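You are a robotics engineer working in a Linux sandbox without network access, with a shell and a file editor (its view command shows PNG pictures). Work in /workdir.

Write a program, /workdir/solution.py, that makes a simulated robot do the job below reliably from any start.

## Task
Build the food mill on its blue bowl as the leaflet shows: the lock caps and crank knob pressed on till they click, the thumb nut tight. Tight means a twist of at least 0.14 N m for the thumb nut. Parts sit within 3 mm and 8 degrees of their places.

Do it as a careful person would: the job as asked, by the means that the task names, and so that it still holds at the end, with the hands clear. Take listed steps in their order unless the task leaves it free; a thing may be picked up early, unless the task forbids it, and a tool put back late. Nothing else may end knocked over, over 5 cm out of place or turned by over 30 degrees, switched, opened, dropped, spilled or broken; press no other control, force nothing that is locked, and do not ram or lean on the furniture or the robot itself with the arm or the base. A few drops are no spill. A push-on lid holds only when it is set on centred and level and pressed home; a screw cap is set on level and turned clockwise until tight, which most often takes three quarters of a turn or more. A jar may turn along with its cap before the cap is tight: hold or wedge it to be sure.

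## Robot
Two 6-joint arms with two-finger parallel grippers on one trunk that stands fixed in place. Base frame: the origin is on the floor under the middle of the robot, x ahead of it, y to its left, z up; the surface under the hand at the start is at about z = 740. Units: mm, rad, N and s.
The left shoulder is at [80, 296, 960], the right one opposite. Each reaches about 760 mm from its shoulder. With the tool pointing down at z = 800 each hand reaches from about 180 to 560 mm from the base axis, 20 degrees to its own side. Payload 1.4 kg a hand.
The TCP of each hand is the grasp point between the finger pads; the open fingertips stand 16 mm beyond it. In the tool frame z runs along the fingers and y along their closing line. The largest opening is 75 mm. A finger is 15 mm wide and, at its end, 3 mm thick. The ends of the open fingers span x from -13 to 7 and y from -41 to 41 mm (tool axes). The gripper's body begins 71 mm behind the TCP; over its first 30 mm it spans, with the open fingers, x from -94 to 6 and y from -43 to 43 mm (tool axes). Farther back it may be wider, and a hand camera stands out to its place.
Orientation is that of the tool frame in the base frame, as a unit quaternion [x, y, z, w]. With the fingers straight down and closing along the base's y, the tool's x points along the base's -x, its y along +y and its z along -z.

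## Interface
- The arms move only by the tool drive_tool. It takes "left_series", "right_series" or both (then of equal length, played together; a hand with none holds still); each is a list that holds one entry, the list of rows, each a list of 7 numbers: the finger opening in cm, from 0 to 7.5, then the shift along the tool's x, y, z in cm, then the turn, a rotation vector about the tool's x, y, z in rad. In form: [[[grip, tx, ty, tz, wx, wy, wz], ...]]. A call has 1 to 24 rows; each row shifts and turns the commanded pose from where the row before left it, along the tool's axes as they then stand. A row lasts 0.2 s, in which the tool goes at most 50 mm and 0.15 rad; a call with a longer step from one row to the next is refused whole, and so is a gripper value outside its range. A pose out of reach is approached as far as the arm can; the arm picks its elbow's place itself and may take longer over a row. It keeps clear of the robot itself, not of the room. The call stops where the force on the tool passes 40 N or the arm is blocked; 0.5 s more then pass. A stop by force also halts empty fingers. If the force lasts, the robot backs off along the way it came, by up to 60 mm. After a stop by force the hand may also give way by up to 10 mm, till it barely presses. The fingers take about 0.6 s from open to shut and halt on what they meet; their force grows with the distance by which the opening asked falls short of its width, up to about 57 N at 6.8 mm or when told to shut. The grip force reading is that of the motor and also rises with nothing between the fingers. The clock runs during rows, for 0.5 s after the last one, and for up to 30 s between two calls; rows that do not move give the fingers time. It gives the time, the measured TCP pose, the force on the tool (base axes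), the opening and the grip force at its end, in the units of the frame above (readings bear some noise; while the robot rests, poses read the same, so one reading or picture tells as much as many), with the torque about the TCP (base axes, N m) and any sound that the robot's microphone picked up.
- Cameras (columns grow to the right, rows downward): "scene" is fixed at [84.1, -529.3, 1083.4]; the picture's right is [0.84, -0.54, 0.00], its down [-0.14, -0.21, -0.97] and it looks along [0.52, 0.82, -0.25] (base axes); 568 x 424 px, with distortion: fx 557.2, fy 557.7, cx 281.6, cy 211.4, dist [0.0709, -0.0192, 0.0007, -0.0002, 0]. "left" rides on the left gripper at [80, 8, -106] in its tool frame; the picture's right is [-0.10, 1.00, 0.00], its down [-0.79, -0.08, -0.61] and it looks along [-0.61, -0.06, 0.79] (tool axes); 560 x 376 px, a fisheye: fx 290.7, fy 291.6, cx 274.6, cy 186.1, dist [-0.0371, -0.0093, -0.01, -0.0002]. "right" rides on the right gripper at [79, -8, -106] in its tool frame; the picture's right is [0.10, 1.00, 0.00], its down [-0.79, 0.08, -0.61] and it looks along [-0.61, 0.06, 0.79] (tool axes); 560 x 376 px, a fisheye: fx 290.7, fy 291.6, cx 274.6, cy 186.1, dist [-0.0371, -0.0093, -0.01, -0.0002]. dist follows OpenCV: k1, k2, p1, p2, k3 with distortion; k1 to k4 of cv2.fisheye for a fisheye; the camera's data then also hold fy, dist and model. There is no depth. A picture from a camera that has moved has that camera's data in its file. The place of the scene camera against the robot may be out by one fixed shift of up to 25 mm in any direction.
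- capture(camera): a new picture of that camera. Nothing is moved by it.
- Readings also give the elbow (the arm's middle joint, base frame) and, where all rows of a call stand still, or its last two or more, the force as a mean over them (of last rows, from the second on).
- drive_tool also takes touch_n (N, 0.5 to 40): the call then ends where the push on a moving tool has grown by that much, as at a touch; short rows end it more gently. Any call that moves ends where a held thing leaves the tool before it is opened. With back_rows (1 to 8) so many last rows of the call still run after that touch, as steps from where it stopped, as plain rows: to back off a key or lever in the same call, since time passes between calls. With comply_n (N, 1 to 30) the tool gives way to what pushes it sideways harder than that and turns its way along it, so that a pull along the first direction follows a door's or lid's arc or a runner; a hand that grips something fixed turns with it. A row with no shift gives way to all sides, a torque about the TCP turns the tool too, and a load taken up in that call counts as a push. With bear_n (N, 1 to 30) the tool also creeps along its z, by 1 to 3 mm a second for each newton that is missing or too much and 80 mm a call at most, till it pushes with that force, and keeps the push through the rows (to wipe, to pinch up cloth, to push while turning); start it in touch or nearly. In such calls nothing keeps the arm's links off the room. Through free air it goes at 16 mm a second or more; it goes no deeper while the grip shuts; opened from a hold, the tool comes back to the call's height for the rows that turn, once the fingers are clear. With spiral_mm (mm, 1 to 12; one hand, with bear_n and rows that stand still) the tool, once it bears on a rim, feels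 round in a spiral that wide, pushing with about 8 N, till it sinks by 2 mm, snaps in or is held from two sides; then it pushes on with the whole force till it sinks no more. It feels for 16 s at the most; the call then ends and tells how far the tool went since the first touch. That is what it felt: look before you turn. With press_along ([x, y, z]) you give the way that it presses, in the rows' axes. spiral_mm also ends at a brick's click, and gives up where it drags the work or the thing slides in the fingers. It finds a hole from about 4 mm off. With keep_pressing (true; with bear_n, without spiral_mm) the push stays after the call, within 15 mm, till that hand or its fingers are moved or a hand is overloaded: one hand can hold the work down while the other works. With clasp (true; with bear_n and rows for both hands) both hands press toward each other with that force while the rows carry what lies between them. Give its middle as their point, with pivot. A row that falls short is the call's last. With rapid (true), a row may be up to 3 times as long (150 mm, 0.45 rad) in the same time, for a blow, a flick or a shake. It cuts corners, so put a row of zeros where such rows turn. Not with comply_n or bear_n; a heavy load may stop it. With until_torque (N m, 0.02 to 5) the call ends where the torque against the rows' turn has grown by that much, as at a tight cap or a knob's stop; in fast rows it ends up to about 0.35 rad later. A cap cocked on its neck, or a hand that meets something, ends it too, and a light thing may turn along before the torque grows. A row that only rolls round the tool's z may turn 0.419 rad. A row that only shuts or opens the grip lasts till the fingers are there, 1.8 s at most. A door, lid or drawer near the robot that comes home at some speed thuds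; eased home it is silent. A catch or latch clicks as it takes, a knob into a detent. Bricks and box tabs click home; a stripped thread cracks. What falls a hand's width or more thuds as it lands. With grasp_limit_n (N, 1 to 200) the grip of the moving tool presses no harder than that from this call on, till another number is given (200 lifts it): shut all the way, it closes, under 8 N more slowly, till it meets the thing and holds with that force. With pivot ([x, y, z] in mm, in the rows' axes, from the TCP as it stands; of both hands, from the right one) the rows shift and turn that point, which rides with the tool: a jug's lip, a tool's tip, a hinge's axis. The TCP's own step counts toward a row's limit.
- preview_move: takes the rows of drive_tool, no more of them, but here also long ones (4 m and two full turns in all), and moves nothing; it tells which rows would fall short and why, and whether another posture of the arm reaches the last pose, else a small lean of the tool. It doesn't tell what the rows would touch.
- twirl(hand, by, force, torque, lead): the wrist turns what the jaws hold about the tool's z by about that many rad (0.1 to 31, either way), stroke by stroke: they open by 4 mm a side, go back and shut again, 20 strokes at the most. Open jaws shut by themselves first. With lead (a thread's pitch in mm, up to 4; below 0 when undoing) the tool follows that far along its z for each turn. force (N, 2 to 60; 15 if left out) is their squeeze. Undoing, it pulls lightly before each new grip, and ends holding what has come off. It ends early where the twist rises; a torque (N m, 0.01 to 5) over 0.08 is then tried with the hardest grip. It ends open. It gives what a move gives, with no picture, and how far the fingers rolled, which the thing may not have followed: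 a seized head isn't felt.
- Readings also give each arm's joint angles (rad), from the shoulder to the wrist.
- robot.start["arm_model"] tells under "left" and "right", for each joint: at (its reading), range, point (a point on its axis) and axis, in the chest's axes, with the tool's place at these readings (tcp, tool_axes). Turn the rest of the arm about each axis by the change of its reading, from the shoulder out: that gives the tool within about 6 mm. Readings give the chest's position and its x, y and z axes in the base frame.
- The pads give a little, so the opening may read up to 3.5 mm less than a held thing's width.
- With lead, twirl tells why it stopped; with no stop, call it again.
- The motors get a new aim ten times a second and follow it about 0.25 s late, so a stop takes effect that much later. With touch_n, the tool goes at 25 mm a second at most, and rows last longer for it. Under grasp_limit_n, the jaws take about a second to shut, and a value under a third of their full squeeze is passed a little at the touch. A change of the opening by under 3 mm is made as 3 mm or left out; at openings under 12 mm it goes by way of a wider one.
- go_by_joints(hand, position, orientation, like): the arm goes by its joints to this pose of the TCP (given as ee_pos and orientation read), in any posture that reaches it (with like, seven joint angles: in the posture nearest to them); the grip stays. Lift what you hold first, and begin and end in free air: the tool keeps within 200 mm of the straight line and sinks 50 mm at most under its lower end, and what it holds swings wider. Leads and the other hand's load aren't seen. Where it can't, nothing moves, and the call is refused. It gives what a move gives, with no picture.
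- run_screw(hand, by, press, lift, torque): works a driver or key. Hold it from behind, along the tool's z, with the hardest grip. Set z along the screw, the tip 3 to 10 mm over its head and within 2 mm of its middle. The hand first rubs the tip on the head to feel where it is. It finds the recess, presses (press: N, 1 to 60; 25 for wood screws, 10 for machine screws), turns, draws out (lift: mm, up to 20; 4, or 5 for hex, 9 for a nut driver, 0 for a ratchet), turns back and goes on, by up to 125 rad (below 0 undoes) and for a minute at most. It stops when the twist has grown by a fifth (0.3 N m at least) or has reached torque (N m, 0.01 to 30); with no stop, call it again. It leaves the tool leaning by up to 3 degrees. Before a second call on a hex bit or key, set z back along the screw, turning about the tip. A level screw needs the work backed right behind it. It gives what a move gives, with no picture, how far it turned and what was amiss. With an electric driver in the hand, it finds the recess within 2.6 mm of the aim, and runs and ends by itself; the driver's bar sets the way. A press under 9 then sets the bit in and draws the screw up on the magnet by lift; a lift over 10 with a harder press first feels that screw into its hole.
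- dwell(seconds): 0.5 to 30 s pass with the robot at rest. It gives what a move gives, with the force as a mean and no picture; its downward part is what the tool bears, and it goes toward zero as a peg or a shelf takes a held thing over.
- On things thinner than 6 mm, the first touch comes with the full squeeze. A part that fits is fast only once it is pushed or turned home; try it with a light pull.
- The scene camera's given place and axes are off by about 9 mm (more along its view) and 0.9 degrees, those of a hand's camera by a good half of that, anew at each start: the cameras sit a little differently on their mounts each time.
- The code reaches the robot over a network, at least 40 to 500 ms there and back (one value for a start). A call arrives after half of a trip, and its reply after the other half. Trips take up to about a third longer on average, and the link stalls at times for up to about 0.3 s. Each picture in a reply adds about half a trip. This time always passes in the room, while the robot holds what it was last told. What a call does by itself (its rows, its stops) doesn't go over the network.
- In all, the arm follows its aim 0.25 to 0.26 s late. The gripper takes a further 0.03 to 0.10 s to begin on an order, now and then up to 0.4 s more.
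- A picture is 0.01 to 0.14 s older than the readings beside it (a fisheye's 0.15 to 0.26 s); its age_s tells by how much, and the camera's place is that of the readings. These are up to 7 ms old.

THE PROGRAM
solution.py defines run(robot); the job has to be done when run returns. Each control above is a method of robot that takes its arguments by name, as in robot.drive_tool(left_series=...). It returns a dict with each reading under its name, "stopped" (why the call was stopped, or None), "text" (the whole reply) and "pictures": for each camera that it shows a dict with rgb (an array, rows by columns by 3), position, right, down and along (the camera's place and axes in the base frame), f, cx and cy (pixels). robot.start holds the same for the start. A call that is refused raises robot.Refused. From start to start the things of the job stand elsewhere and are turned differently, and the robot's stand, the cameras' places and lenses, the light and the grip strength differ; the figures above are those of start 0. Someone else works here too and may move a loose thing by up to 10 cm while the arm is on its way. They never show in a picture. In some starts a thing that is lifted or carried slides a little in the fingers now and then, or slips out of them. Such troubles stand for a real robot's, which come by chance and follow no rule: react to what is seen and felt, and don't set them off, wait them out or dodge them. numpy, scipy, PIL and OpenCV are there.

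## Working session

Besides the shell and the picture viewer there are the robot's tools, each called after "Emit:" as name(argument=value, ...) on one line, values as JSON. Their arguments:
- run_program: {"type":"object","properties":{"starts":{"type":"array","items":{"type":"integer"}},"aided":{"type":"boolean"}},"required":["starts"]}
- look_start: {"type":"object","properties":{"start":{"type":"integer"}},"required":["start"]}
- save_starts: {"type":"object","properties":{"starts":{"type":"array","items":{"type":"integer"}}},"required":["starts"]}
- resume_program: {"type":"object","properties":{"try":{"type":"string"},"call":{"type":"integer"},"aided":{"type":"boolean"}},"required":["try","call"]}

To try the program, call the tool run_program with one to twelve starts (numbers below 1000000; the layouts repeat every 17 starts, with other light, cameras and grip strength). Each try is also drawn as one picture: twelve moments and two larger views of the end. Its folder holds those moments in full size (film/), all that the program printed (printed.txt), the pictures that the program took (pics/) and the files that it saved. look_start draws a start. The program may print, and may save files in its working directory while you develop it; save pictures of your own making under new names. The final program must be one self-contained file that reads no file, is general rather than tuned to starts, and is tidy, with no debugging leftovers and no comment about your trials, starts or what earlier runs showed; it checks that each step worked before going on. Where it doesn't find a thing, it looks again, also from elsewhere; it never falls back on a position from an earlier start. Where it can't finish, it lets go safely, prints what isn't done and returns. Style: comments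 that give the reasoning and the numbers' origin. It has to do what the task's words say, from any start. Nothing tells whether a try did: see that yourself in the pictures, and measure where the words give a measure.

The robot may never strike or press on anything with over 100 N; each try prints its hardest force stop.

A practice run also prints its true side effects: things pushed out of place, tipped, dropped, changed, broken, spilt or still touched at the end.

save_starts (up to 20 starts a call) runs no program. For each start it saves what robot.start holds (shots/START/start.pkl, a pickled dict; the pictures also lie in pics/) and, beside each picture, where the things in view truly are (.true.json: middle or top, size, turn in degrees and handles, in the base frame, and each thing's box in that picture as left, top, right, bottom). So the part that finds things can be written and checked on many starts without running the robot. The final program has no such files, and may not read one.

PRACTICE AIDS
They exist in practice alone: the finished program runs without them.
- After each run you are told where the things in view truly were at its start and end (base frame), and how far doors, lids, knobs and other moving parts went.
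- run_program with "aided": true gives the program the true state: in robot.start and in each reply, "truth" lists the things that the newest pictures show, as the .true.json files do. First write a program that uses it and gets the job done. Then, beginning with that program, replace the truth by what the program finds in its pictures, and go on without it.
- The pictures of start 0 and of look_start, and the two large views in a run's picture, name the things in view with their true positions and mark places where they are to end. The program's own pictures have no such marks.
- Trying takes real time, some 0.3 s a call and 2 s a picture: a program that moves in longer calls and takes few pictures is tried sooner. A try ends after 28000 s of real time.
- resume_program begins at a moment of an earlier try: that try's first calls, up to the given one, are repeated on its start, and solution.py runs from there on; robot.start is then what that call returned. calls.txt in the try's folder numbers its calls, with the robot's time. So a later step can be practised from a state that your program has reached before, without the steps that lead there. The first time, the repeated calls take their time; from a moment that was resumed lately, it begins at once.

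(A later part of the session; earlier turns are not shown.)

```bash
cd /workdir; cat src/c_parts.py src/d_sight.py
```

```text
# ----------------------------------------------------------------------------------------------
# Models of the parts and of the gripper, measured from close pictures. A part's origin is the
# middle of its foot as it stands in the finished mill, with z up along its bore.
# ----------------------------------------------------------------------------------------------

def build_shapes(P):
    p = type('p', (), P)
    ear = lambda s: prism([(s * 62, -p.h_ey), (s * p.h_ex, -p.h_ey), (s * p.h_ex, p.h_ey), (s * 62, p.h_ey)], p.h_ez0, p.h_ez1, seams=(3,))
    return {
        'bowl': Shape(Lathe([(0, 0), (p.b_rf, 0), (p.b_ro, p.b_zm), (p.b_ro, p.b_h), (p.b_ri, p.b_h), (p.b_ri, p.b_zmi), (p.b_rfi, p.b_zf), (0, p.b_zf)])),
        'hopper': Shape(Lathe([(p.h_rl, 0), (p.h_rs, 0), (p.h_rs, p.h_zf0), (p.h_rfl, p.h_zf0), (p.h_rfl, p.h_zf1), (p.h_rn, p.h_zf1), (p.h_R, p.h_z), (p.h_Ri, p.h_z), (p.h_rin, p.h_zin), (p.h_rin, p.h_zl), (p.h_rl, p.h_zl)], soft=(5,)),
                        ear(1), ear(-1), rod(p.h_pr, p.h_ez1, p.h_pz, (p.h_px, 0), (1,)), rod(p.h_pr, p.h_ez1, p.h_pz, (-p.h_px, 0), (1,))),
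        'disc': Shape(Lathe([(0, 0), (p.d_r, 0), (p.d_r, p.d_t), (p.d_rp, p.d_t), (p.d_rp, p.d_h), (0, p.d_h)], soft=(3,))),
        'rotor': Shape(Lathe([(0, 0), (p.r_rh, 0), (p.r_rh, p.r_zh), (p.r_rs, p.r_zh), (p.r_rs, p.r_zs), (p.r_rx, p.r_zs), (p.r_rx, p.r_zx), (p.r_rt, p.r_zx), (p.r_rt, p.r_zt), (0, p.r_zt)], soft=(1, 3, 5, 7))),
        'spring': Shape(tube(p.s_ri, p.s_r, 0, p.s_h)),
        'collar': Shape(tube(p.co_ri, p.co_r, 0, p.co_h)),
        'bridge': Shape(bar(-p.br_l, p.br_l, p.br_w, 0, p.br_h, [(0, p.br_r0), (p.br_x, p.br_r1), (-p.br_x, p.br_r1)])),
        'cap': Shape(rod(p.cap_r, 0, p.cap_h)),
        'crank': Shape(tube(p.c_ri, p.c_rh, 0, p.c_zh), bar(9, p.c_x - 5, p.c_w, 0, p.c_za, seams=(1, 3)), rod(p.c_rb, 0, p.c_za, (p.c_x, 0)), rod(p.c_rp, p.c_za, p.c_zp, (p.c_x, 0), (1,))),
        'nut': Shape(Lathe([(0, 0), (p.n_rn, 0), (p.n_rn, p.n_zn), (p.n_r, p.n_zn), (p.n_r, p.n_h), (0, p.n_h)])),
        'knob': Shape(rod(p.k_r, 0, p.k_h)),
    }


SIZES = dict(b_rf=49.3, b_zm=33, b_ro=62.7, b_ri=57.3, b_rfi=45, b_zf=8, b_zmi=33.6, b_h=62, h_R=62.5, h_Ri=59, h_z=69, h_rn=42.8, h_zf1=17, h_zf0=14, h_rfl=64, h_rs=41, h_rin=39, h_zin=13.3, h_rl=33, h_zl=3, h_ex=85, h_ey=13, h_ez0=65, h_ez1=70, h_px=73.3, h_pr=3.7, h_pz=92,
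             r_rh=10.3, r_zh=34, r_rs=5.4, r_zs=77, r_rx=4.5, r_zx=87, r_rt=3, r_zt=99, d_r=38, d_t=2, d_rp=5.7, d_h=28.5, c_rh=11.2, c_zh=10, c_w=6.6, c_za=6, c_x=48, c_rb=8.5, c_rp=3.8, c_zp=25.5, c_ri=4.5,
             br_l=84, br_w=11, br_h=10, br_r0=5.9, br_r1=4.1, br_x=73.3, n_rn=7.4, n_zn=12.8, n_r=13.3, n_h=21.5, cap_r=8.3, cap_h=16.5, co_ri=6, co_r=11, co_h=10, s_ri=6, s_r=7.7, s_h=20, k_r=11, k_h=31.5)
SHAPES = build_shapes(SIZES)

# A finger in the tool's frame, from its inner face outward. Sections: (z, back x, thickness).
FINGER_FRONT = 6.5
FINGER_SECTIONS = [(16, -5.7, 2.65), (-10.3, -30, 7.1), (-40, -62, 19.3), (-56, -94, 26)]


def finger_shape(side):
    corners = [[(x, side * y, z) for x in (FINGER_FRONT, back) for y in (0, thick)]
               for z, back, thick in FINGER_SECTIONS]
    # Grown by 1 mm, so that no edge is looked for right beside the finger's own.
    return Shape(*(Hull(a + b, grow=1.0) for a, b in zip(corners, corners[1:])))


def finger_cloud(side):
    """Points along a finger's four long edges, 3 mm apart near its tip."""
    z = -np.concatenate([np.arange(-16, 10, 3), np.arange(10, 57, 5.75)])
    depth, back, thick = np.array(FINGER_SECTIONS).T
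    back, thick = np.interp(-z, -depth, back), np.interp(-z, -depth, thick)
    return np.vstack([np.column_stack([back + (FINGER_FRONT - back) * k, side * y, z])
                      for k in (0, 0.5, 1) for y in (0 * z, thick)])


FINGERS = {side: finger_shape(side) for side in (1, -1)}
FINGER_CLOUDS = {side: finger_cloud(side) for side in (1, -1)}
PALM = Shape(Hull(list(itertools.product((-94, 7), (-50, 50), (-56, -100))), grow=1.0))
PALM_CLOUD = np.array([(x, y, -58) for x in np.linspace(-94, 7, 9) for y in np.linspace(-45, 45, 9)])
# Balls (centres, radius) about the camera with its rod, and about the motor and the wrist.
HAND_BALLS = [(np.array([(80, -10, -106), (80, 10, -106), (90, 0, -120), (45, 0, -115)]), 24.0),
              (np.array([(-43, 0, -105), (-43, 0, -140), (-43, 0, -175)]), 45.0)]


def gripper_shapes(T, opening):
    return [(FINGERS[s], T @ shift(y=s * opening / 2)) for s in (1, -1)] + [(PALM, T)]


def gripper_cloud(opening):
    return np.vstack([FINGER_CLOUDS[s] + (0, s * opening / 2, 0) for s in (1, -1)] + [PALM_CLOUD])


class FingerOutline:
    """The open fingers' outline as their own camera sees it: the outer edge, the tip, and the
    inner face's back edge."""

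    middle, radius = np.array([0.0, 0.0, -10.0]), 45.0

    def __init__(self, opening):
        self.half = opening / 2

    def edges(self, eye, gap):
        outer = [(FINGER_FRONT, 2.95, 14), (FINGER_FRONT, 7.1, -10.3), (FINGER_FRONT, 22.2, -47)]
        inner = [(-8.6, 0, 13), (-13.4, 0, 8), (-19.7, 0, 0), (-25.8, 0, -10), (-32.2, 0, -20)]
        tip = [(FINGER_FRONT, 0.8, 16), (FINGER_FRONT, 2.0, 16)]
        found = []
        for line, step in ((outer, 2.0), (inner, 2.0), (tip, 0.4)):
            for side in (1, -1):
                X = (np.array(line) + (0, self.half, 0)) * (1, side, 1)
                found += [sample_line(a, b, step) for a, b in zip(X, X[1:])]
        return np.vstack([e[0] for e in found]), np.vstack([e[1] for e in found])

    def hides(self, X, eye):
        return np.zeros(len(X), bool)


# ----------------------------------------------------------------------------------------------
# Seeing. A thing's pose is measured by laying its model's edges over those of a picture.
# ----------------------------------------------------------------------------------------------

class View:
    """One picture of a hand's fisheye, with the states that both arms had when it was taken."""

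    BINS = 8                        # edge directions told apart in the coarse search

    def __init__(self, picture, hand, states):
        self.hand, self.states = hand, states
        self.rgb = picture['rgb']
        self.focal = np.array([picture['f'], picture['fy']])
        self.centre = np.array([picture['cx'], picture['cy']])
        self.k = np.array(picture['dist'])
        self.size = np.array(self.rgb.shape[1::-1])
        # The lens blurs light, not grey values: edges lie unbiased only in the squared picture.
        self.light = cv2.GaussianBlur((self.rgb.astype(np.float32) / 255) ** 2, (0, 0), 0.6)
        steps = norm(np.diff(self.light[20:200:3, 120:440], axis=1))
        self.grain = float(np.median(steps / (self.light[20:200:3, 121:440].mean(2) + 0.02)))
        self.strength = None

    def pixel(self, x):
        """Pixels of points in the camera's frame (OpenCV's fisheye model)."""
        r = np.maximum(np.hypot(x[..., 0], x[..., 1]), 1e-9)
        angle = np.arctan2(r, x[..., 2])
        return x[..., :2] * (angle * self.stretch(angle) / r)[..., None] * self.focal + self.centre

    def stretch(self, angle):
        t, k = np.minimum(angle, 1.25) ** 2, self.k
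        return 1 + t * (k[0] + t * (k[1] + t * (k[2] + t * k[3])))

    def ray(self, uv):
        m = (np.asarray(uv, float) - self.centre) / self.focal
        r = angle = np.maximum(norm(m), 1e-9)
        for _ in range(8):
            angle = r / self.stretch(angle)
        return np.concatenate([m * (np.sin(angle) / r)[..., None], np.cos(angle)[..., None]], -1)

    def inside(self, uv):
        """Within the frame and short of the fisheye's dark rim."""
        return ((uv > 4) & (uv < self.size - 5)).all(-1) & (norm(uv - self.centre) < 268)

    def sample(self, image, uv):
        """Interpolated values at an array (rows, columns, 2) of pixels."""
        return cv2.remap(image, uv.astype(np.float32), None, cv2.INTER_LINEAR, borderMode=cv2.BORDER_REPLICATE)

    def linearise(self, T, X):
        """Pixels of a thing's points X, and their change with a twist in the thing's frame."""
        x = apply(T, X)
        uv = self.pixel(x)
        slide = np.stack([self.pixel(x + 0.01 * T[:3, i]) - uv for i in range(3)], -1) / 0.01
        return uv, np.concatenate([slide, np.cross(X[:, None], slide)], -1)

    def edge_score(self, uv, normals):
        """Mean edge strength (0 to 1) across the normals, for many placings uv of some points."""
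        if self.strength is None:
            smooth = cv2.GaussianBlur(np.log(self.light + 0.02), (0, 0), 1.0)
            gx, gy = cv2.Sobel(smooth, -1, 1, 0, scale=1 / 8), cv2.Sobel(smooth, -1, 0, 1, scale=1 / 8)
            xx, xy, yy = (gx * gx).sum(2), (gx * gy).sum(2), (gy * gy).sum(2)
            a = np.arange(self.BINS) * math.pi / self.BINS
            g = np.sqrt(np.maximum([c * c * xx + 2 * c * s * xy + s * s * yy
                                    for c, s in zip(np.cos(a).tolist(), np.sin(a).tolist())], 0))
            g = np.maximum(g - np.roll(g, self.BINS // 2, 0) - 0.3 * self.grain, 0)
            self.strength = g / (g + 0.12)
        bins = np.round(np.arctan2(normals[:, 1], normals[:, 0]) * self.BINS / math.pi).astype(int) % self.BINS
        uv = np.clip(uv + 0.5, 0, self.size - 1).astype(int)
        return self.strength[bins, uv[..., 1], uv[..., 0]].mean(-1)

    def nearest_edges(self, uv, normals, reach):
        """For each point, how far along its normal the likeliest edge lies, and its weight."""
        steps = np.arange(-reach - 1, reach + 1.01, 0.5)
        across = uv[:, None] + steps[None, :, None] * normals[:, None]
        along = (normals[:, ::-1] * (1.1, -1.1))[:, None]
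        profile = sum(self.sample(self.light, across + k * along) for k in (-1, 0, 1)) / 3
        slope, level = norm(profile[:, 2:] - profile[:, :-2]), profile[:, 1:-1].mean(2) + 0.02
        peak = (slope[:, 1:-1] >= slope[:, :-2]) & (slope[:, 1:-1] > slope[:, 2:])
        merit = peak * np.sqrt(slope / level)[:, 1:-1] * np.exp(-0.5 * (steps[2:-2] / (0.6 * reach)) ** 2)
        i, j = np.arange(len(uv)), merit.argmax(1) + 1
        a, b, c = slope[i, j - 1], slope[i, j], slope[i, j + 1]
        offset = steps[1:-1][j] + 0.25 * (a - c) / np.minimum(a - 2 * b + c, -1e-9)
        weight = np.clip((b / level[i, j] - 1.3 * self.grain - 0.01) / (0.08 + self.grain), 0, 1)
        weight *= merit.max(1) > 0
        return np.where(weight > 0, offset, 0), weight


class Fit:
    """A shape laid over a picture. 'pose' is in the camera's frame; 'screens' lists the shapes
    that may hide it, with their poses in that frame."""

    def __init__(self, view, shape, pose, screens):
        self.view, self.shape, self.pose, self.screens = view, shape, pose, screens
        self.match = self.seen = 0.0
        self.information, self.pull = np.zeros((6, 6)), np.zeros(6)
        self.trace()

    def trace(self):
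        """Lists the edge points that the camera should see, about 3 pixels apart."""
        view, T = self.view, self.pose
        eye = inv(T)[:3, 3]
        self.scale = norm(eye - self.shape.middle) / view.focal[0]          # mm a pixel
        X, tangents = self.shape.edges(eye, max(3 * self.scale, self.shape.radius / 22))
        own = np.flatnonzero(~self.shape.hides(X, eye))
        keep = own[view.inside(view.pixel(apply(T, X[own])))]
        for shape, pose in self.screens:
            into = inv(pose)
            keep = keep[~shape.hides(apply(into @ T, X[keep]), into[:3, 3])]
        self.X, self.tangents, self.seen = X[keep], tangents[keep], len(keep) / max(len(own), 1)

    def project(self):
        uv, J = self.view.linearise(self.pose, self.X)
        along = unit(np.einsum('nij,nj->ni', J[..., :3], self.tangents))
        return uv, along[:, ::-1] * (1, -1), J

    def search(self, spread):
        """Moves to the best overlap within three deviations: first over a grid of shifts in
        the picture, then over random draws of all the other freedoms."""
        uv, normals, J = (a[::len(self.X) // 120 + 1] for a in self.project())
        to_pixels = J.mean(0)
        wander = to_pixels @ spread @ to_pixels.T + 0.01 * np.eye(2)
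        gain = spread @ to_pixels.T @ np.linalg.inv(wander)
        far = np.minimum(3.2 * np.sqrt(np.diag(wander)), 90)
        stride = max(1.2, math.sqrt(far.prod()) / 40)
        grid = np.stack(np.meshgrid(*(np.arange(-(f // stride), f // stride + 1) * stride for f in far)), -1)
        twists = grid.reshape(-1, 2) @ gain.T
        values, vectors = np.linalg.eigh(spread - gain @ wander @ gain.T + gain @ gain.T)
        root = vectors * np.sqrt(np.maximum(values, 0))
        firmness = np.linalg.inv(spread)
        rng = np.random.default_rng(0)
        for shrink in (1.2, 0.6, 0.3, 0.0):
            placed = uv + (twists @ J.reshape(-1, 6).T).reshape(len(twists), -1, 2)
            score = self.view.edge_score(placed, normals) - 0.006 * (twists @ firmness * twists).sum(1)
            best = twists[np.argsort(-score)[:6]]
            twists = np.vstack([best, np.repeat(best, 80, 0) + shrink * rng.normal(size=(80 * len(best), 6)) @ root.T])
        self.pose = self.pose @ pose_of(best[0])
        self.trace()

    def refine(self, spread):
        """Fits the pose to the edges, given its covariance beforehand. 'match' becomes the
        share of the model's edge points that lie on an edge of the picture."""
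        if len(self.X) < 10:
            return self
        start, firmness = self.pose, np.linalg.inv(spread)
        _, normals, J = self.project()
        J = np.einsum('ni,nij->nj', normals, J)
        unsure = math.sqrt((J @ spread * J).sum(1).mean())
        if unsure > 1.3:
            self.search(spread)
        for reach in (3.5, 2.5, 2.0, 2.0) if unsure > 0.7 else (2.5, 2.0):
            if len(self.X) < 10:
                return self
            uv, normals, J = self.project()
            J = np.einsum('ni,nij->nj', normals, J)
            offset, weight = self.view.nearest_edges(uv, normals, reach)
            # Two edges side by side blur into one, which lies between them.
            apart = uv[:, None] - uv
            sideways = np.abs((apart * normals[:, None]).sum(2))
            twins = ((norm(apart) < 4) & (sideways > 0.9) & (sideways < 2.8)
                     & (np.abs(normals @ normals.T) > 0.9)).any(1)
            before, step = twist_of(inv(start) @ self.pose), np.zeros(6)
            for _ in range(4):
                miss = J @ step - offset
                w = weight * np.where(twins, 0.3, 1) / (1 + (miss / (reach / 4)) ** 2) / 0.45 ** 2
                self.information = J.T @ (J * w[:, None])
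                step = np.linalg.solve(self.information + firmness, J.T @ (w * offset) - firmness @ before)
            miss = J @ step - offset
            self.pose, self.pull = self.pose @ pose_of(step), J.T @ (w * miss)
            self.match = float((np.minimum(2 * weight, 1) * (np.abs(miss) < np.where(twins, 1.4, 0.9))).mean())
            if reach > 2:
                self.trace()
        return self

    def floor(self):
        """Covariance of what no number of points averages out (blur, shading, the model's own
        errors): 0.15 pixel sideways, and 0.2 pixel on the thing's size and turn."""
        sight = self.shape.middle - inv(self.pose)[:3, 3]
        share = 0.2 * self.scale / self.shape.radius
        F = np.diag([(0.15 * self.scale) ** 2] * 3 + [(1.5 * share) ** 2] * 3)
        F[:3, :3] += share ** 2 * np.outer(sight, sight)
        A = adjoint(shift(*self.shape.middle))
        return A @ F @ A.T
```

```bash
cd /workdir; cat src/e_kin.py src/f_belief.py
```

```text
# ----------------------------------------------------------------------------------------------
# The arm's kinematics, and a model of how its true pose differs from its readings.
# ----------------------------------------------------------------------------------------------

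JOINTS = [0, 1, 3, 4, 5, 6]         # the third of the seven readings belongs to no joint


class Chain:
    """One arm. Its errors are 6 joint offsets, 4 bendings under weight, 3 link lengths and the
    shift (3) and tilt (2) of its foot. Their spreads are set to cover the 2 to 6 degrees and
    few millimetres that the robot's description gives."""

    SPREAD = np.array([0.6 * DEG] + [1.8 * DEG] * 5 + [0.15 * DEG, 0.2 * DEG, 0.5 * DEG, 1.0 * DEG]
                      + [1.5] * 3 + [5.0, 3.0, 3.0] + [0.5 * DEG, 0.8 * DEG])
    MASS = [1.3, 1.0, 0.4, 0.4, 0.7]        # rough kg of the links; only their ratio matters

    def __init__(self, model, chest):
        self.zero = np.array(model['at'])[JOINTS]
        self.limits = np.array(model['range'])[JOINTS]
        self.points = np.array(model['point'])[JOINTS] + chest
        self.axes = unit(np.array(model['axis'])[JOINTS])
        u, _, vt = np.linalg.svd(np.array(model['tool_axes']).T)
        self.tool = frame(u @ vt, np.array(model['tcp']) + chest)
        self.foot = self.points[0]

    def forward(self, q):
        """The tool's pose, and a point on each joint's axis with the axis."""
        R, t = EYE3, np.zeros(3)
        points, axes = np.empty((6, 3)), np.empty((6, 3))
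        for i in range(6):
            points[i], axes[i] = R @ self.points[i] + t, R @ self.axes[i]
            R = R @ rot(self.axes[i] * (q[i] - self.zero[i]))
            t = points[i] - R @ self.points[i]
        return frame(R, t) @ self.tool, points, axes

    def pose(self, q):
        return self.forward(q)[0]

    def solve(self, T, q):
        """Joint angles near q that give the pose T, or None if it is out of reach."""
        q = np.array(q, float)
        lever = 200.0               # weighs a turn against a shift
        for _ in range(30):
            now, points, axes = self.forward(q)
            miss = np.concatenate([T[:3, 3] - now[:3, 3], lever * turn_of(T[:3, :3] @ now[:3, :3].T)])
            if miss @ miss < 1e-4:
                return q
            J = np.vstack([cross(axes.T, (now[:3, 3] - points).T), lever * axes.T])
            step = np.linalg.solve(J.T @ J + 4 * np.eye(6), J.T @ miss)
            q += step * min(1.0, 0.5 / np.abs(step).max())
        return None

    def guess(self, T):
        """A posture with the elbow up that points at T, for 'solve' to start from."""
        heading = math.atan2(T[1, 3] - self.foot[1], T[0, 3] - self.foot[0])
        local = rot_z(-heading) @ T[:3, :3]
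        pitch = math.atan2(local[0, 2], -local[2, 2])
        roll = yaw_of(rot_y(pitch) @ local @ np.diag([-1.0, 1.0, -1.0]))
        return np.array([-heading, 0.8, 1.2, float(np.clip(1.1 - pitch, -1.2, 1.4)), math.pi / 2, roll])

    def room(self, q):
        """Least distance of the joints from their limits."""
        return -1.0 if q is None else np.minimum(q - self.limits[:, 0], self.limits[:, 1] - q).min()

    def correction(self, q, errors):
        """The motion that takes the tool as read to the tool as it is, and how that varies
        with the errors (as twists in the base frame)."""
        read, points, axes = self.forward(q)
        weights = [(points[1] + points[2]) / 2, (points[2] + points[3]) / 2, points[4], points[5],
                   apply(read, (-40, 0, -100))]
        load = np.array([sum(axes[i] @ cross(weights[k] - points[i], -9.81e-3 * self.MASS[k] * UP)
                             for k in range(i - 1, 5)) for i in range(1, 5)])
        bent = q + errors[:6]
        bent[1:5] += errors[6:10] * load
        true, points, axes = self.forward(bent)
        links = unit(points[2:5] - points[1:4])
        true[:3, 3] += errors[10:13] @ links
        foot = shift(*(self.foot + errors[13:16])) @ frame(rot((*errors[16:], 0))) @ shift(*-self.foot)
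        J = np.zeros((6, 18))
        J[:3, :6], J[3:, :6] = cross(points.T, axes.T), axes.T
        J[:, 6:10] = J[:, 1:5] * load
        J[:3, 10:13] = links.T
        J[:, 13:] = adjoint(shift(*self.foot))[:, :5]
        return foot @ true @ inv(read), J


# ----------------------------------------------------------------------------------------------
# The estimate: one Kalman filter over the arms' errors, the cameras' mounts and every part's
# pose. Each picture of a part thus also calibrates the arm that took it.
# ----------------------------------------------------------------------------------------------

class Belief:
    def __init__(self):
        self.nodes, self.P = [], np.zeros((0, 0))

    def add(self, node, spread):
        """Gives the node its slots in the state."""
        n = len(self.P)
        node.slots = np.arange(n, n + len(spread))
        self.P = np.pad(self.P, (0, len(spread)))
        self.P[node.slots, node.slots] = np.square(spread)
        self.nodes.append(node)

    def between(self, a, b, states=None):
        """Pose of b in a's frame (None is the base frame), and how a twist of it in its own
        frame varies with the state."""
        Ta, Ja = (np.eye(4), 0) if a is None else a.locate(len(self.P), states)
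        Tb, Jb = b.locate(len(self.P), states)
        return inv(Ta) @ Tb, adjoint(inv(Tb)) @ (Jb - Ja)

    def spread(self, a, b, states=None):
        G = self.between(a, b, states)[1]
        return G @ self.P @ G.T

    def update(self, a, b, pose, information, pull=np.zeros(6), states=None):
        """Takes in that b lies at 'pose' in a's frame: an iterated Kalman step on the cost
        e'He/2 + pull'e of the twist e from that pose."""
        moved = np.zeros(len(self.P))
        for _ in range(4):
            now, G = self.between(a, b, states)
            PG = self.P @ G.T
            gain = PG @ np.linalg.inv(np.eye(6) + information @ G @ PG)
            step = -gain @ (information @ (twist_of(inv(pose) @ now) - G @ moved) + pull) - moved
            moved += step
            for node in self.nodes:
                node.nudge(step[node.slots])
            if norm(G @ step * (1, 1, 1, 100, 100, 100)) < 1:
                break
        self.P -= gain @ information @ PG.T
        self.P = (self.P + self.P.T) / 2

    def assume(self, a, b, pose, spread, about=np.eye(4)):
        """Takes in what contact implies. The spread is given in the frame 'about' (within b's);
        an endless one leaves that freedom open."""
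        A = adjoint(inv(about)) / np.asarray(spread, float)[:, None]
        self.update(a, b, pose, A.T @ A)

    def loosen(self, thing, spread, about=None):
        """Admits that a thing may have moved; 'about' is the frame (in the base) of the spread."""
        A = np.eye(6) if about is None else adjoint(inv(thing.pose) @ about)
        self.P[np.ix_(thing.slots, thing.slots)] += A @ np.diag(np.square(spread)) @ A.T

    def put(self, thing, parent, pose, spread):
        """Starts a thing's estimate afresh, at a pose in the base frame."""
        thing.parent, thing.known = parent, True
        thing.local = pose if parent is None else inv(parent.pose) @ pose
        self.P[thing.slots] = self.P[:, thing.slots] = 0
        self.P[thing.slots, thing.slots] = np.square(spread)

    def attach(self, thing, parent):
        """From now on the thing moves with the parent (a hand, a part, or None)."""
        thing.local, G = self.between(parent, thing)
        thing.parent = parent
        self.P[thing.slots] = G @ self.P
        self.P[:, thing.slots] = self.P @ G.T


class Thing:
    """A rigid thing whose pose is kept in the frame of what carries it."""

    def __init__(self, belief, name, shape, spread=np.ones(6), parent=None, local=None):
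        self.name, self.shape, self.parent, self.known = name, shape, parent, local is not None
        self.local = np.eye(4) if local is None else local
        belief.add(self, spread)

    def nudge(self, twist):
        self.local = self.local @ pose_of(twist)

    def locate(self, n, states):
        T, J = (np.eye(4), np.zeros((6, n))) if self.parent is None else self.parent.locate(n, states)
        T = T @ self.local
        J[:, self.slots] = adjoint(T)
        return T, J

    def pose_at(self, states):
        return self.local if self.parent is None else self.parent.pose_at(states) @ self.local

    @property
    def pose(self):
        return self.pose_at(None)


class Tool:
    """A gripper's true frame: its reading, corrected by the arm's errors and by a small 'slack'
    for what those don't explain, which fades as the arm moves on."""

    SLACK = spreads(0.45, 0.1)

    def __init__(self, belief, chain):
        self.belief, self.chain = belief, chain
        self.errors, self.slack_at = np.zeros(24), np.zeros(6)
        self.state, self.cache = None, (None, None)
        belief.add(self, np.concatenate([chain.SPREAD, self.SLACK]))

    def nudge(self, step):
        self.errors, self.cache = self.errors + step, (None, None)

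    def fade_slack(self, q):
        keep, slots, P = math.exp(-norm(q - self.slack_at) / 0.5), self.slots[18:], self.belief.P
        P[slots] *= keep
        P[:, slots] *= keep
        P[slots, slots] += (1 - keep ** 2) * self.SLACK ** 2
        self.nudge(np.concatenate([np.zeros(18), (keep - 1) * self.errors[18:]]))
        self.slack_at = q

    def corrected(self, states):
        state = self.state if states is None else states[self]
        if self.cache[0] is not state:
            fix, J = self.chain.correction(state.q, self.errors[:18])
            T = fix @ state.read @ pose_of(self.errors[18:])
            self.cache = state, (T, np.hstack([J, adjoint(T)]))
        return self.cache[1]

    def locate(self, n, states):
        J = np.zeros((6, n))
        T, J[:, self.slots] = self.corrected(states)
        return T, J

    def pose_at(self, states):
        return self.corrected(states)[0]

    @property
    def pose(self):
        return self.pose_at(None)

    def joints_for(self, T, near=None):
        """The joint readings at which the tool truly has the pose T, or None."""
        q = self.chain.solve(T, self.chain.guess(T) if near is None else near)
        for _ in range(2):
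            if q is not None:
                fix = self.chain.correction(q, self.errors[:18])[0]
                q = self.chain.solve(inv(fix) @ T @ inv(pose_of(self.errors[18:])), q)
        return q
```

```bash
cd /workdir; cat src/g_hand.py src/h_cell.py
```

```text
# ----------------------------------------------------------------------------------------------
# Moving. Poses given to a hand are true poses; it works out the readings that belong to them.
# ----------------------------------------------------------------------------------------------

class Setback(Exception):
    """A step didn't go as planned; the text says what was seen or felt."""


class Reading:
    def __init__(self, read, q, opening):
        self.read, self.q, self.opening = read, q, opening


def camera_pose(picture):
    u, _, vt = np.linalg.svd(np.array([picture['right'], picture['down'], picture['along']]).T)
    return frame(u @ vt, picture['position'])


def aimed(heading, pitch):
    """The tool pointing down, then leaned forward by pitch and turned to the heading. The
    fingers close across the heading, and the camera is behind them."""
    return rot_z(heading) @ rot_y(-pitch) @ np.diag([-1.0, 1.0, -1.0])


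def raised(T, by):
    return shift(z=by) @ T


class Hand(Tool):
    ROW_MM, ROW_RAD = 36.0, 0.12    # safely under a row's limits of 50 mm and 0.15 rad
    # At rest in free air, friction keeps each joint within about this much of its aim.
    LAG = np.array([0.3, 0.7, 0.8, 1.0, 0.9, 1.0]) * DEG

    def __init__(self, cell, side):
        start = cell.robot.start
        super().__init__(cell.belief, Chain(start['arm_model'][side], np.array(start['chest position'])))
        self.cell, self.side, self.load = cell, side, None
        self.take_in(start)
        self.aim, self.grip = self.state.q, self.state.opening
        self.given_mount = inv(self.state.read) @ camera_pose(start['pictures'][side])
        # "A good half" of 9 mm and 0.9 degrees, more along the view.
        self.camera = Thing(cell.belief, 'camera', None, spreads((3.2, 3.2, 6.0), 0.4), self, self.given_mount)

    def take_in(self, reply):
        key = self.side + '_'
        if key + 'ee_pos' in reply:
            self.set_reading(frame(quaternion_matrix(reply[key + 'orientation']), reply[key + 'ee_pos']),
                             np.array(reply[key + 'joint angles'])[JOINTS], reply[key + 'opening'])
            self.force = np.array(reply.get(key + 'mean force', reply[key + 'wrist_force']))
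            self.torque = np.array(reply[key + 'torque'])

    def set_reading(self, read, near, opening):
        q = self.chain.solve(read, near)
        self.state = Reading(read, near if q is None else q, opening)

    def heading_to(self, point):
        return math.atan2(point[1] - self.chain.foot[1], point[0] - self.chain.foot[0])

    def reach(self, T, near=None, room=3 * DEG):
        """Joint readings for the pose, if they are clear of the limits."""
        q = self.joints_for(T, near)
        return q if self.chain.room(q) > room else None

    def divide(self, q0, q1, pace=1.0):
        """Postures from q0 (left out) to q1 that lie at most a row apart."""
        n = 1
        while True:
            path = [q0 + (q1 - q0) * (i / n) for i in range(n + 1)]
            poses = [self.chain.pose(q) for q in path]
            steps = np.array([twist_of(inv(a) @ b) for a, b in zip(poses, poses[1:])])
            longest = max(norm(steps[:, :3]).max() / self.ROW_MM, norm(steps[:, 3:]).max() / self.ROW_RAD) / pace
            if longest <= 1:
                return path[1:]
            n = max(n + 1, math.ceil(n * longest))

    def series(self, path):
        grip = float(np.clip(self.grip, 0, 75)) / 10
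        poses = [self.chain.pose(q) for q in [self.aim, *path]]
        return {self.side + '_series': [[[grip] + (twist_of(inv(a) @ b) * (0.1, 0.1, 0.1, 1, 1, 1)).round(6).tolist()
                                         for a, b in zip(poses, poses[1:])]]}

    def allowed(self, path):
        """Whether the robot finds the path clear of its own stand and other arm."""
        some = path[::-math.ceil(len(path) / 24)][::-1]
        return 'every row' in self.cell.robot.preview_move(**self.series(some))['text']

    def drive(self, path, wait=0, **options):
        """Moves the aim through the postures, then stands for 'wait' rows, in which the
        joints creep closer to it. Gives the reply; a stop leaves the aim where the arm is."""
        path = list(path)
        path += [path[-1] if path else self.aim] * wait
        for chunk in np.array_split(np.array(path), math.ceil(len(path) / 24)):
            reply = self.cell.call('drive_tool', **self.series(chunk), **options)
            self.aim = chunk[-1]
            self.halted = reply['stopped'] or ('out of reach' in reply['text'] and 'out of reach')
            if self.halted or 'bear_n' in options or 'comply_n' in options:
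                self.aim = self.state.q
                break
        return reply

    def follow(self, path, wait=2):
        """A move through free air, which nothing should stop."""
        self.drive(path, wait)
        if self.halted:
            raise Setback(f'the {self.side} arm was stopped: {self.halted}')
        if wait > 1:
            self.aim = self.state.q + np.clip(self.aim - self.state.q, -self.LAG, self.LAG)

    def straight(self, T, step, start=None):
        """Postures along the straight line to T, the last one at T."""
        q = self.state.q if start is None else start
        T0 = self.chain.correction(q, self.errors[:18])[0] @ self.chain.pose(q) @ pose_of(self.errors[18:])
        turn, way = turn_of(T0[:3, :3].T @ T[:3, :3]), T[:3, 3] - T0[:3, 3]
        n = max(1, math.ceil(max(norm(way) / step, norm(turn) / (0.8 * self.ROW_RAD))))
        path = []
        for i in range(1, n + 1):
            q = self.reach(frame(T0[:3, :3] @ rot(turn * i / n), T0[:3, 3] + way * i / n), q, 0.3 * DEG)
            if q is None:
                raise Setback(f'a pose is out of the {self.side} arm\'s reach')
            path.append(q)
        return path

    def keeping_lag(self, path):
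        """The aims for a short path: joints that go on keep their lead, so nothing jumps."""
        return [q + self.aim - self.state.q for q in path]

    def line(self, T, step=20.0, wait=2):
        self.follow(self.keeping_lag(self.straight(T, step)), wait)

    def miss(self, T, point=(0, 0, 0)):
        """How far a point of the tool's frame is from where the pose T would have it."""
        return apply(T, point) - apply(self.pose, point)

    def settle(self, T, point=(0, 0, 0), within=0.7, tries=5):
        """Corrects for friction until the point is there. A joint that breaks loose overshoots,
        so only part of the error is asked for each time."""
        for _ in range(tries):
            miss = self.miss(T, point)
            askew = norm(turn_of(T[:3, :3] @ self.pose[:3, :3].T))
            if norm(miss[:2]) < within and abs(miss[2]) < 1.5 * within and askew < 1.0 * DEG:
                return True
            goal = self.straight(T, 1e3)[-1]
            self.follow(self.divide(self.aim, self.aim + 0.7 * (goal - self.state.q)))
        return False

    def set_grip(self, opening, **options):
        self.grip = opening
        return self.drive([], 1, **options)

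    def photograph(self):
        picture = self.cell.call('capture', camera=self.side)['pictures'][self.side]
        # The camera's place is given with more digits than the tool's.
        self.set_reading(camera_pose(picture) @ inv(self.given_mount), self.state.q, self.state.opening)
        return View(picture, self, {hand: hand.state for hand in self.cell.hands})


# ----------------------------------------------------------------------------------------------
# The work cell: both hands, the parts, and what must be kept clear of.
# ----------------------------------------------------------------------------------------------

PARTS = ['bowl', 'hopper', 'disc', 'rotor', 'spring', 'collar', 'bridge', 'cap', 'cap', 'crank', 'nut', 'knob']


class Cell:
    def __init__(self, robot):
        self.robot, self.belief = robot, Belief()
        self.left, self.right = self.hands = Hand(self, 'left'), Hand(self, 'right')
        self.parts = [Thing(self.belief, name, SHAPES[name]) for name in PARTS]
        self.clutter = []           # (shape, pose) of other things on the table
        self.wall = 600.0

    def call(self, control, **arguments):
        reply = getattr(self.robot, control)(**arguments)
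        for hand in self.hands:
            hand.take_in(reply)
        return reply

    def part(self, name):
        return next(p for p in self.parts if p.name == name)

    # ---- measuring

    def screens(self, view, but=()):
        """All shapes that may hide something, in the camera's frame."""
        into = inv(view.hand.camera.pose_at(view.states))
        found = [(p.shape, into @ p.pose_at(view.states)) for p in self.parts if p.known and p not in but]
        for hand, state in view.states.items():
            found += gripper_shapes(into @ hand.pose_at(view.states), state.opening)
        return found

    def take_fit(self, view, node, fit):
        blunt = np.linalg.inv(np.eye(6) + fit.information @ fit.floor())
        self.belief.update(view.hand.camera, node, fit.pose, blunt @ fit.information, blunt @ fit.pull, view.states)

    def fit(self, view, node, shape, screens):
        pose, G = self.belief.between(view.hand.camera, node, view.states)
        fit = Fit(view, shape, pose, screens)
        return fit.refine(G @ self.belief.P @ G.T + fit.floor())

    def measure_fingers(self, view):
        fit = self.fit(view, view.hand, FingerOutline(view.states[view.hand].opening), [])
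        if fit.match > 0.6:
            self.take_fit(view, view.hand, fit)
        return fit

    def measure(self, view, things):
        """Fits the things in turn and takes in the good fits; gives all the fits."""
        for hand, state in view.states.items():
            hand.fade_slack(state.q)
        fits = {}
        for thing in things:
            fit = fits[thing] = self.fit(view, thing, thing.shape, self.screens(view, [thing]))
            fit.good = fit.match > 0.4 and fit.seen > 0.25
            if fit.good:
                self.take_fit(view, thing, fit)
        return fits

    def look(self, hand, first=()):
        """Takes a picture and measures the named things, after the large ones nearby."""
        view = hand.photograph()
        eye = hand.camera.pose
        near = [p for p in self.parts if p.known and p not in first and p.shape.radius > 30
                and norm(p.pose[:3, 3] - eye[:3, 3]) < 400 and angle_between(p.pose[:3, 3] - eye[:3, 3], eye[:3, 2]) < 55 * DEG]
        view.fits = self.measure(view, near + list(first))
        return view

    # ---- keeping clear

    def obstacles(self, but=()):
        """Shapes that stand in the way, with the inverse of their poses."""
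        found = [(p.shape, p.pose) for p in self.parts if p.known and p not in but and not isinstance(p.parent, Hand)]
        return [(shape, inv(pose)) for shape, pose in found + self.clutter]

    def clearance(self, T, opening, obstacles, load=None, enough=25.0, table=True):
        """Least distance of a gripper at T, and of the points 'load' in its frame, from the room."""
        cloud = gripper_cloud(opening) if load is None else np.vstack([gripper_cloud(opening), load])
        least = enough
        for points, radius in [(cloud, 0.0)] + HAND_BALLS:
            X = apply(T, points)
            least = min(least, self.wall - X[:, 1].max() - radius)
            if table or radius:
                least = min(least, X[:, 2].min() - TABLE - radius)
            centre = X.mean(0)
            size = norm(X - centre).max() + radius
            for shape, into in obstacles:
                if norm(apply(into, centre) - shape.middle) < size + shape.radius + least:
                    least = min(least, shape.clearance(apply(into, X), least + radius) - radius)
        return least

    def load_points(self, hand):
        return None if hand.load is None else apply(hand.load.local, hand.load.shape.points)

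    def travel(self, hand, T, grip=None, wait=2):
        """Goes to T: directly by the joints if that is clear, else over the lowest clear height."""
        goal = hand.reach(T)
        if goal is None:
            raise Setback(f'a pose is out of the {hand.side} arm\'s reach')
        obstacles, load, start = self.obstacles(), self.load_points(hand), hand.pose
        opening = max(hand.state.opening, grip or 0)
        ends = [self.clearance(P, opening, obstacles, load) for P in (start, T)]
        best = None
        for height in (0, 790, 820, 850, 880, 910, 940, 970):
            stations = [hand.state.q] + [self.above(hand, P, height) for P in (start, T) if P[2, 3] < height - 5] + [goal]
            if any(q is None for q in stations):
                continue
            path = [q for a, b in zip(stations, stations[1:]) for q in hand.divide(a, b)]
            spare = 25.0
            for q in path[:-1]:
                P = hand.chain.correction(q, hand.errors[:18])[0] @ hand.chain.pose(q)
                # Under way the joints trail by up to 15 mm; near the ends, the ends' room must do.
                wanted = min([18.0] + [end - 2 + 0.15 * norm(P[:3, 3] - E[:3, 3]) for end, E in zip(ends, (start, T))])
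                spare = min(spare, self.clearance(P, opening, obstacles, load) - wanted)
                if best is not None and spare < best[0]:
                    break
            if (best is None or spare > best[0]) and hand.allowed(path):
                best = spare, stations
                if spare >= 0:
                    break
        if best is None or best[0] < -12:
            raise Setback(f'no clear way for the {hand.side} arm')
        stations = [hand.aim] + best[1][1:]
        if grip is not None:
            hand.grip = grip
        hand.follow([q for a, b in zip(stations, stations[1:]) for q in hand.divide(a, b)], wait)

    def above(self, hand, T, height):
        """A posture over T at that height, drawn in toward the arm's foot as far as its reach asks."""
        inward = unit((hand.chain.foot - T[:3, 3]) * (1, 1, 0))
        for back in (0, 25, 50, 80, 120):
            q = hand.reach(shift(*(inward * back + UP * (height - T[2, 3]))) @ T)
            if q is not None:
                return q
        return None

    def go_see(self, hand, point, distance, pitch, grip=None, heading=None):
        """Brings the point into the free part of the picture, 22 degrees off the tool's z, with
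        the tool leaned as near to 'pitch' as reach and room allow."""
        heading = hand.heading_to(point) if heading is None else heading
        obstacles, load = self.obstacles(), self.load_points(hand)
        options = itertools.product((0, 8, -8, 16, 24, 32, 40, 50), (0, 15, -15, 30, -30), (0, 40, 80))
        for lean, aside, farther in sorted(options, key=lambda o: abs(o[0]) + 0.8 * abs(o[1]) + 0.4 * o[2]):
            R = aimed(heading + aside * DEG, pitch + lean * DEG)
            sight = R @ rot_y(-22 * DEG) @ UP
            T = frame(R, point - (distance + farther) * sight - R @ hand.camera.local[:3, 3])
            q = hand.reach(T)
            if q is not None and self.clearance(T, grip or hand.grip, obstacles, load) > 20 and hand.allowed([q]):
                return self.travel(hand, T, grip)
        raise Setback(f'the {hand.side} arm finds no place to look from')
```

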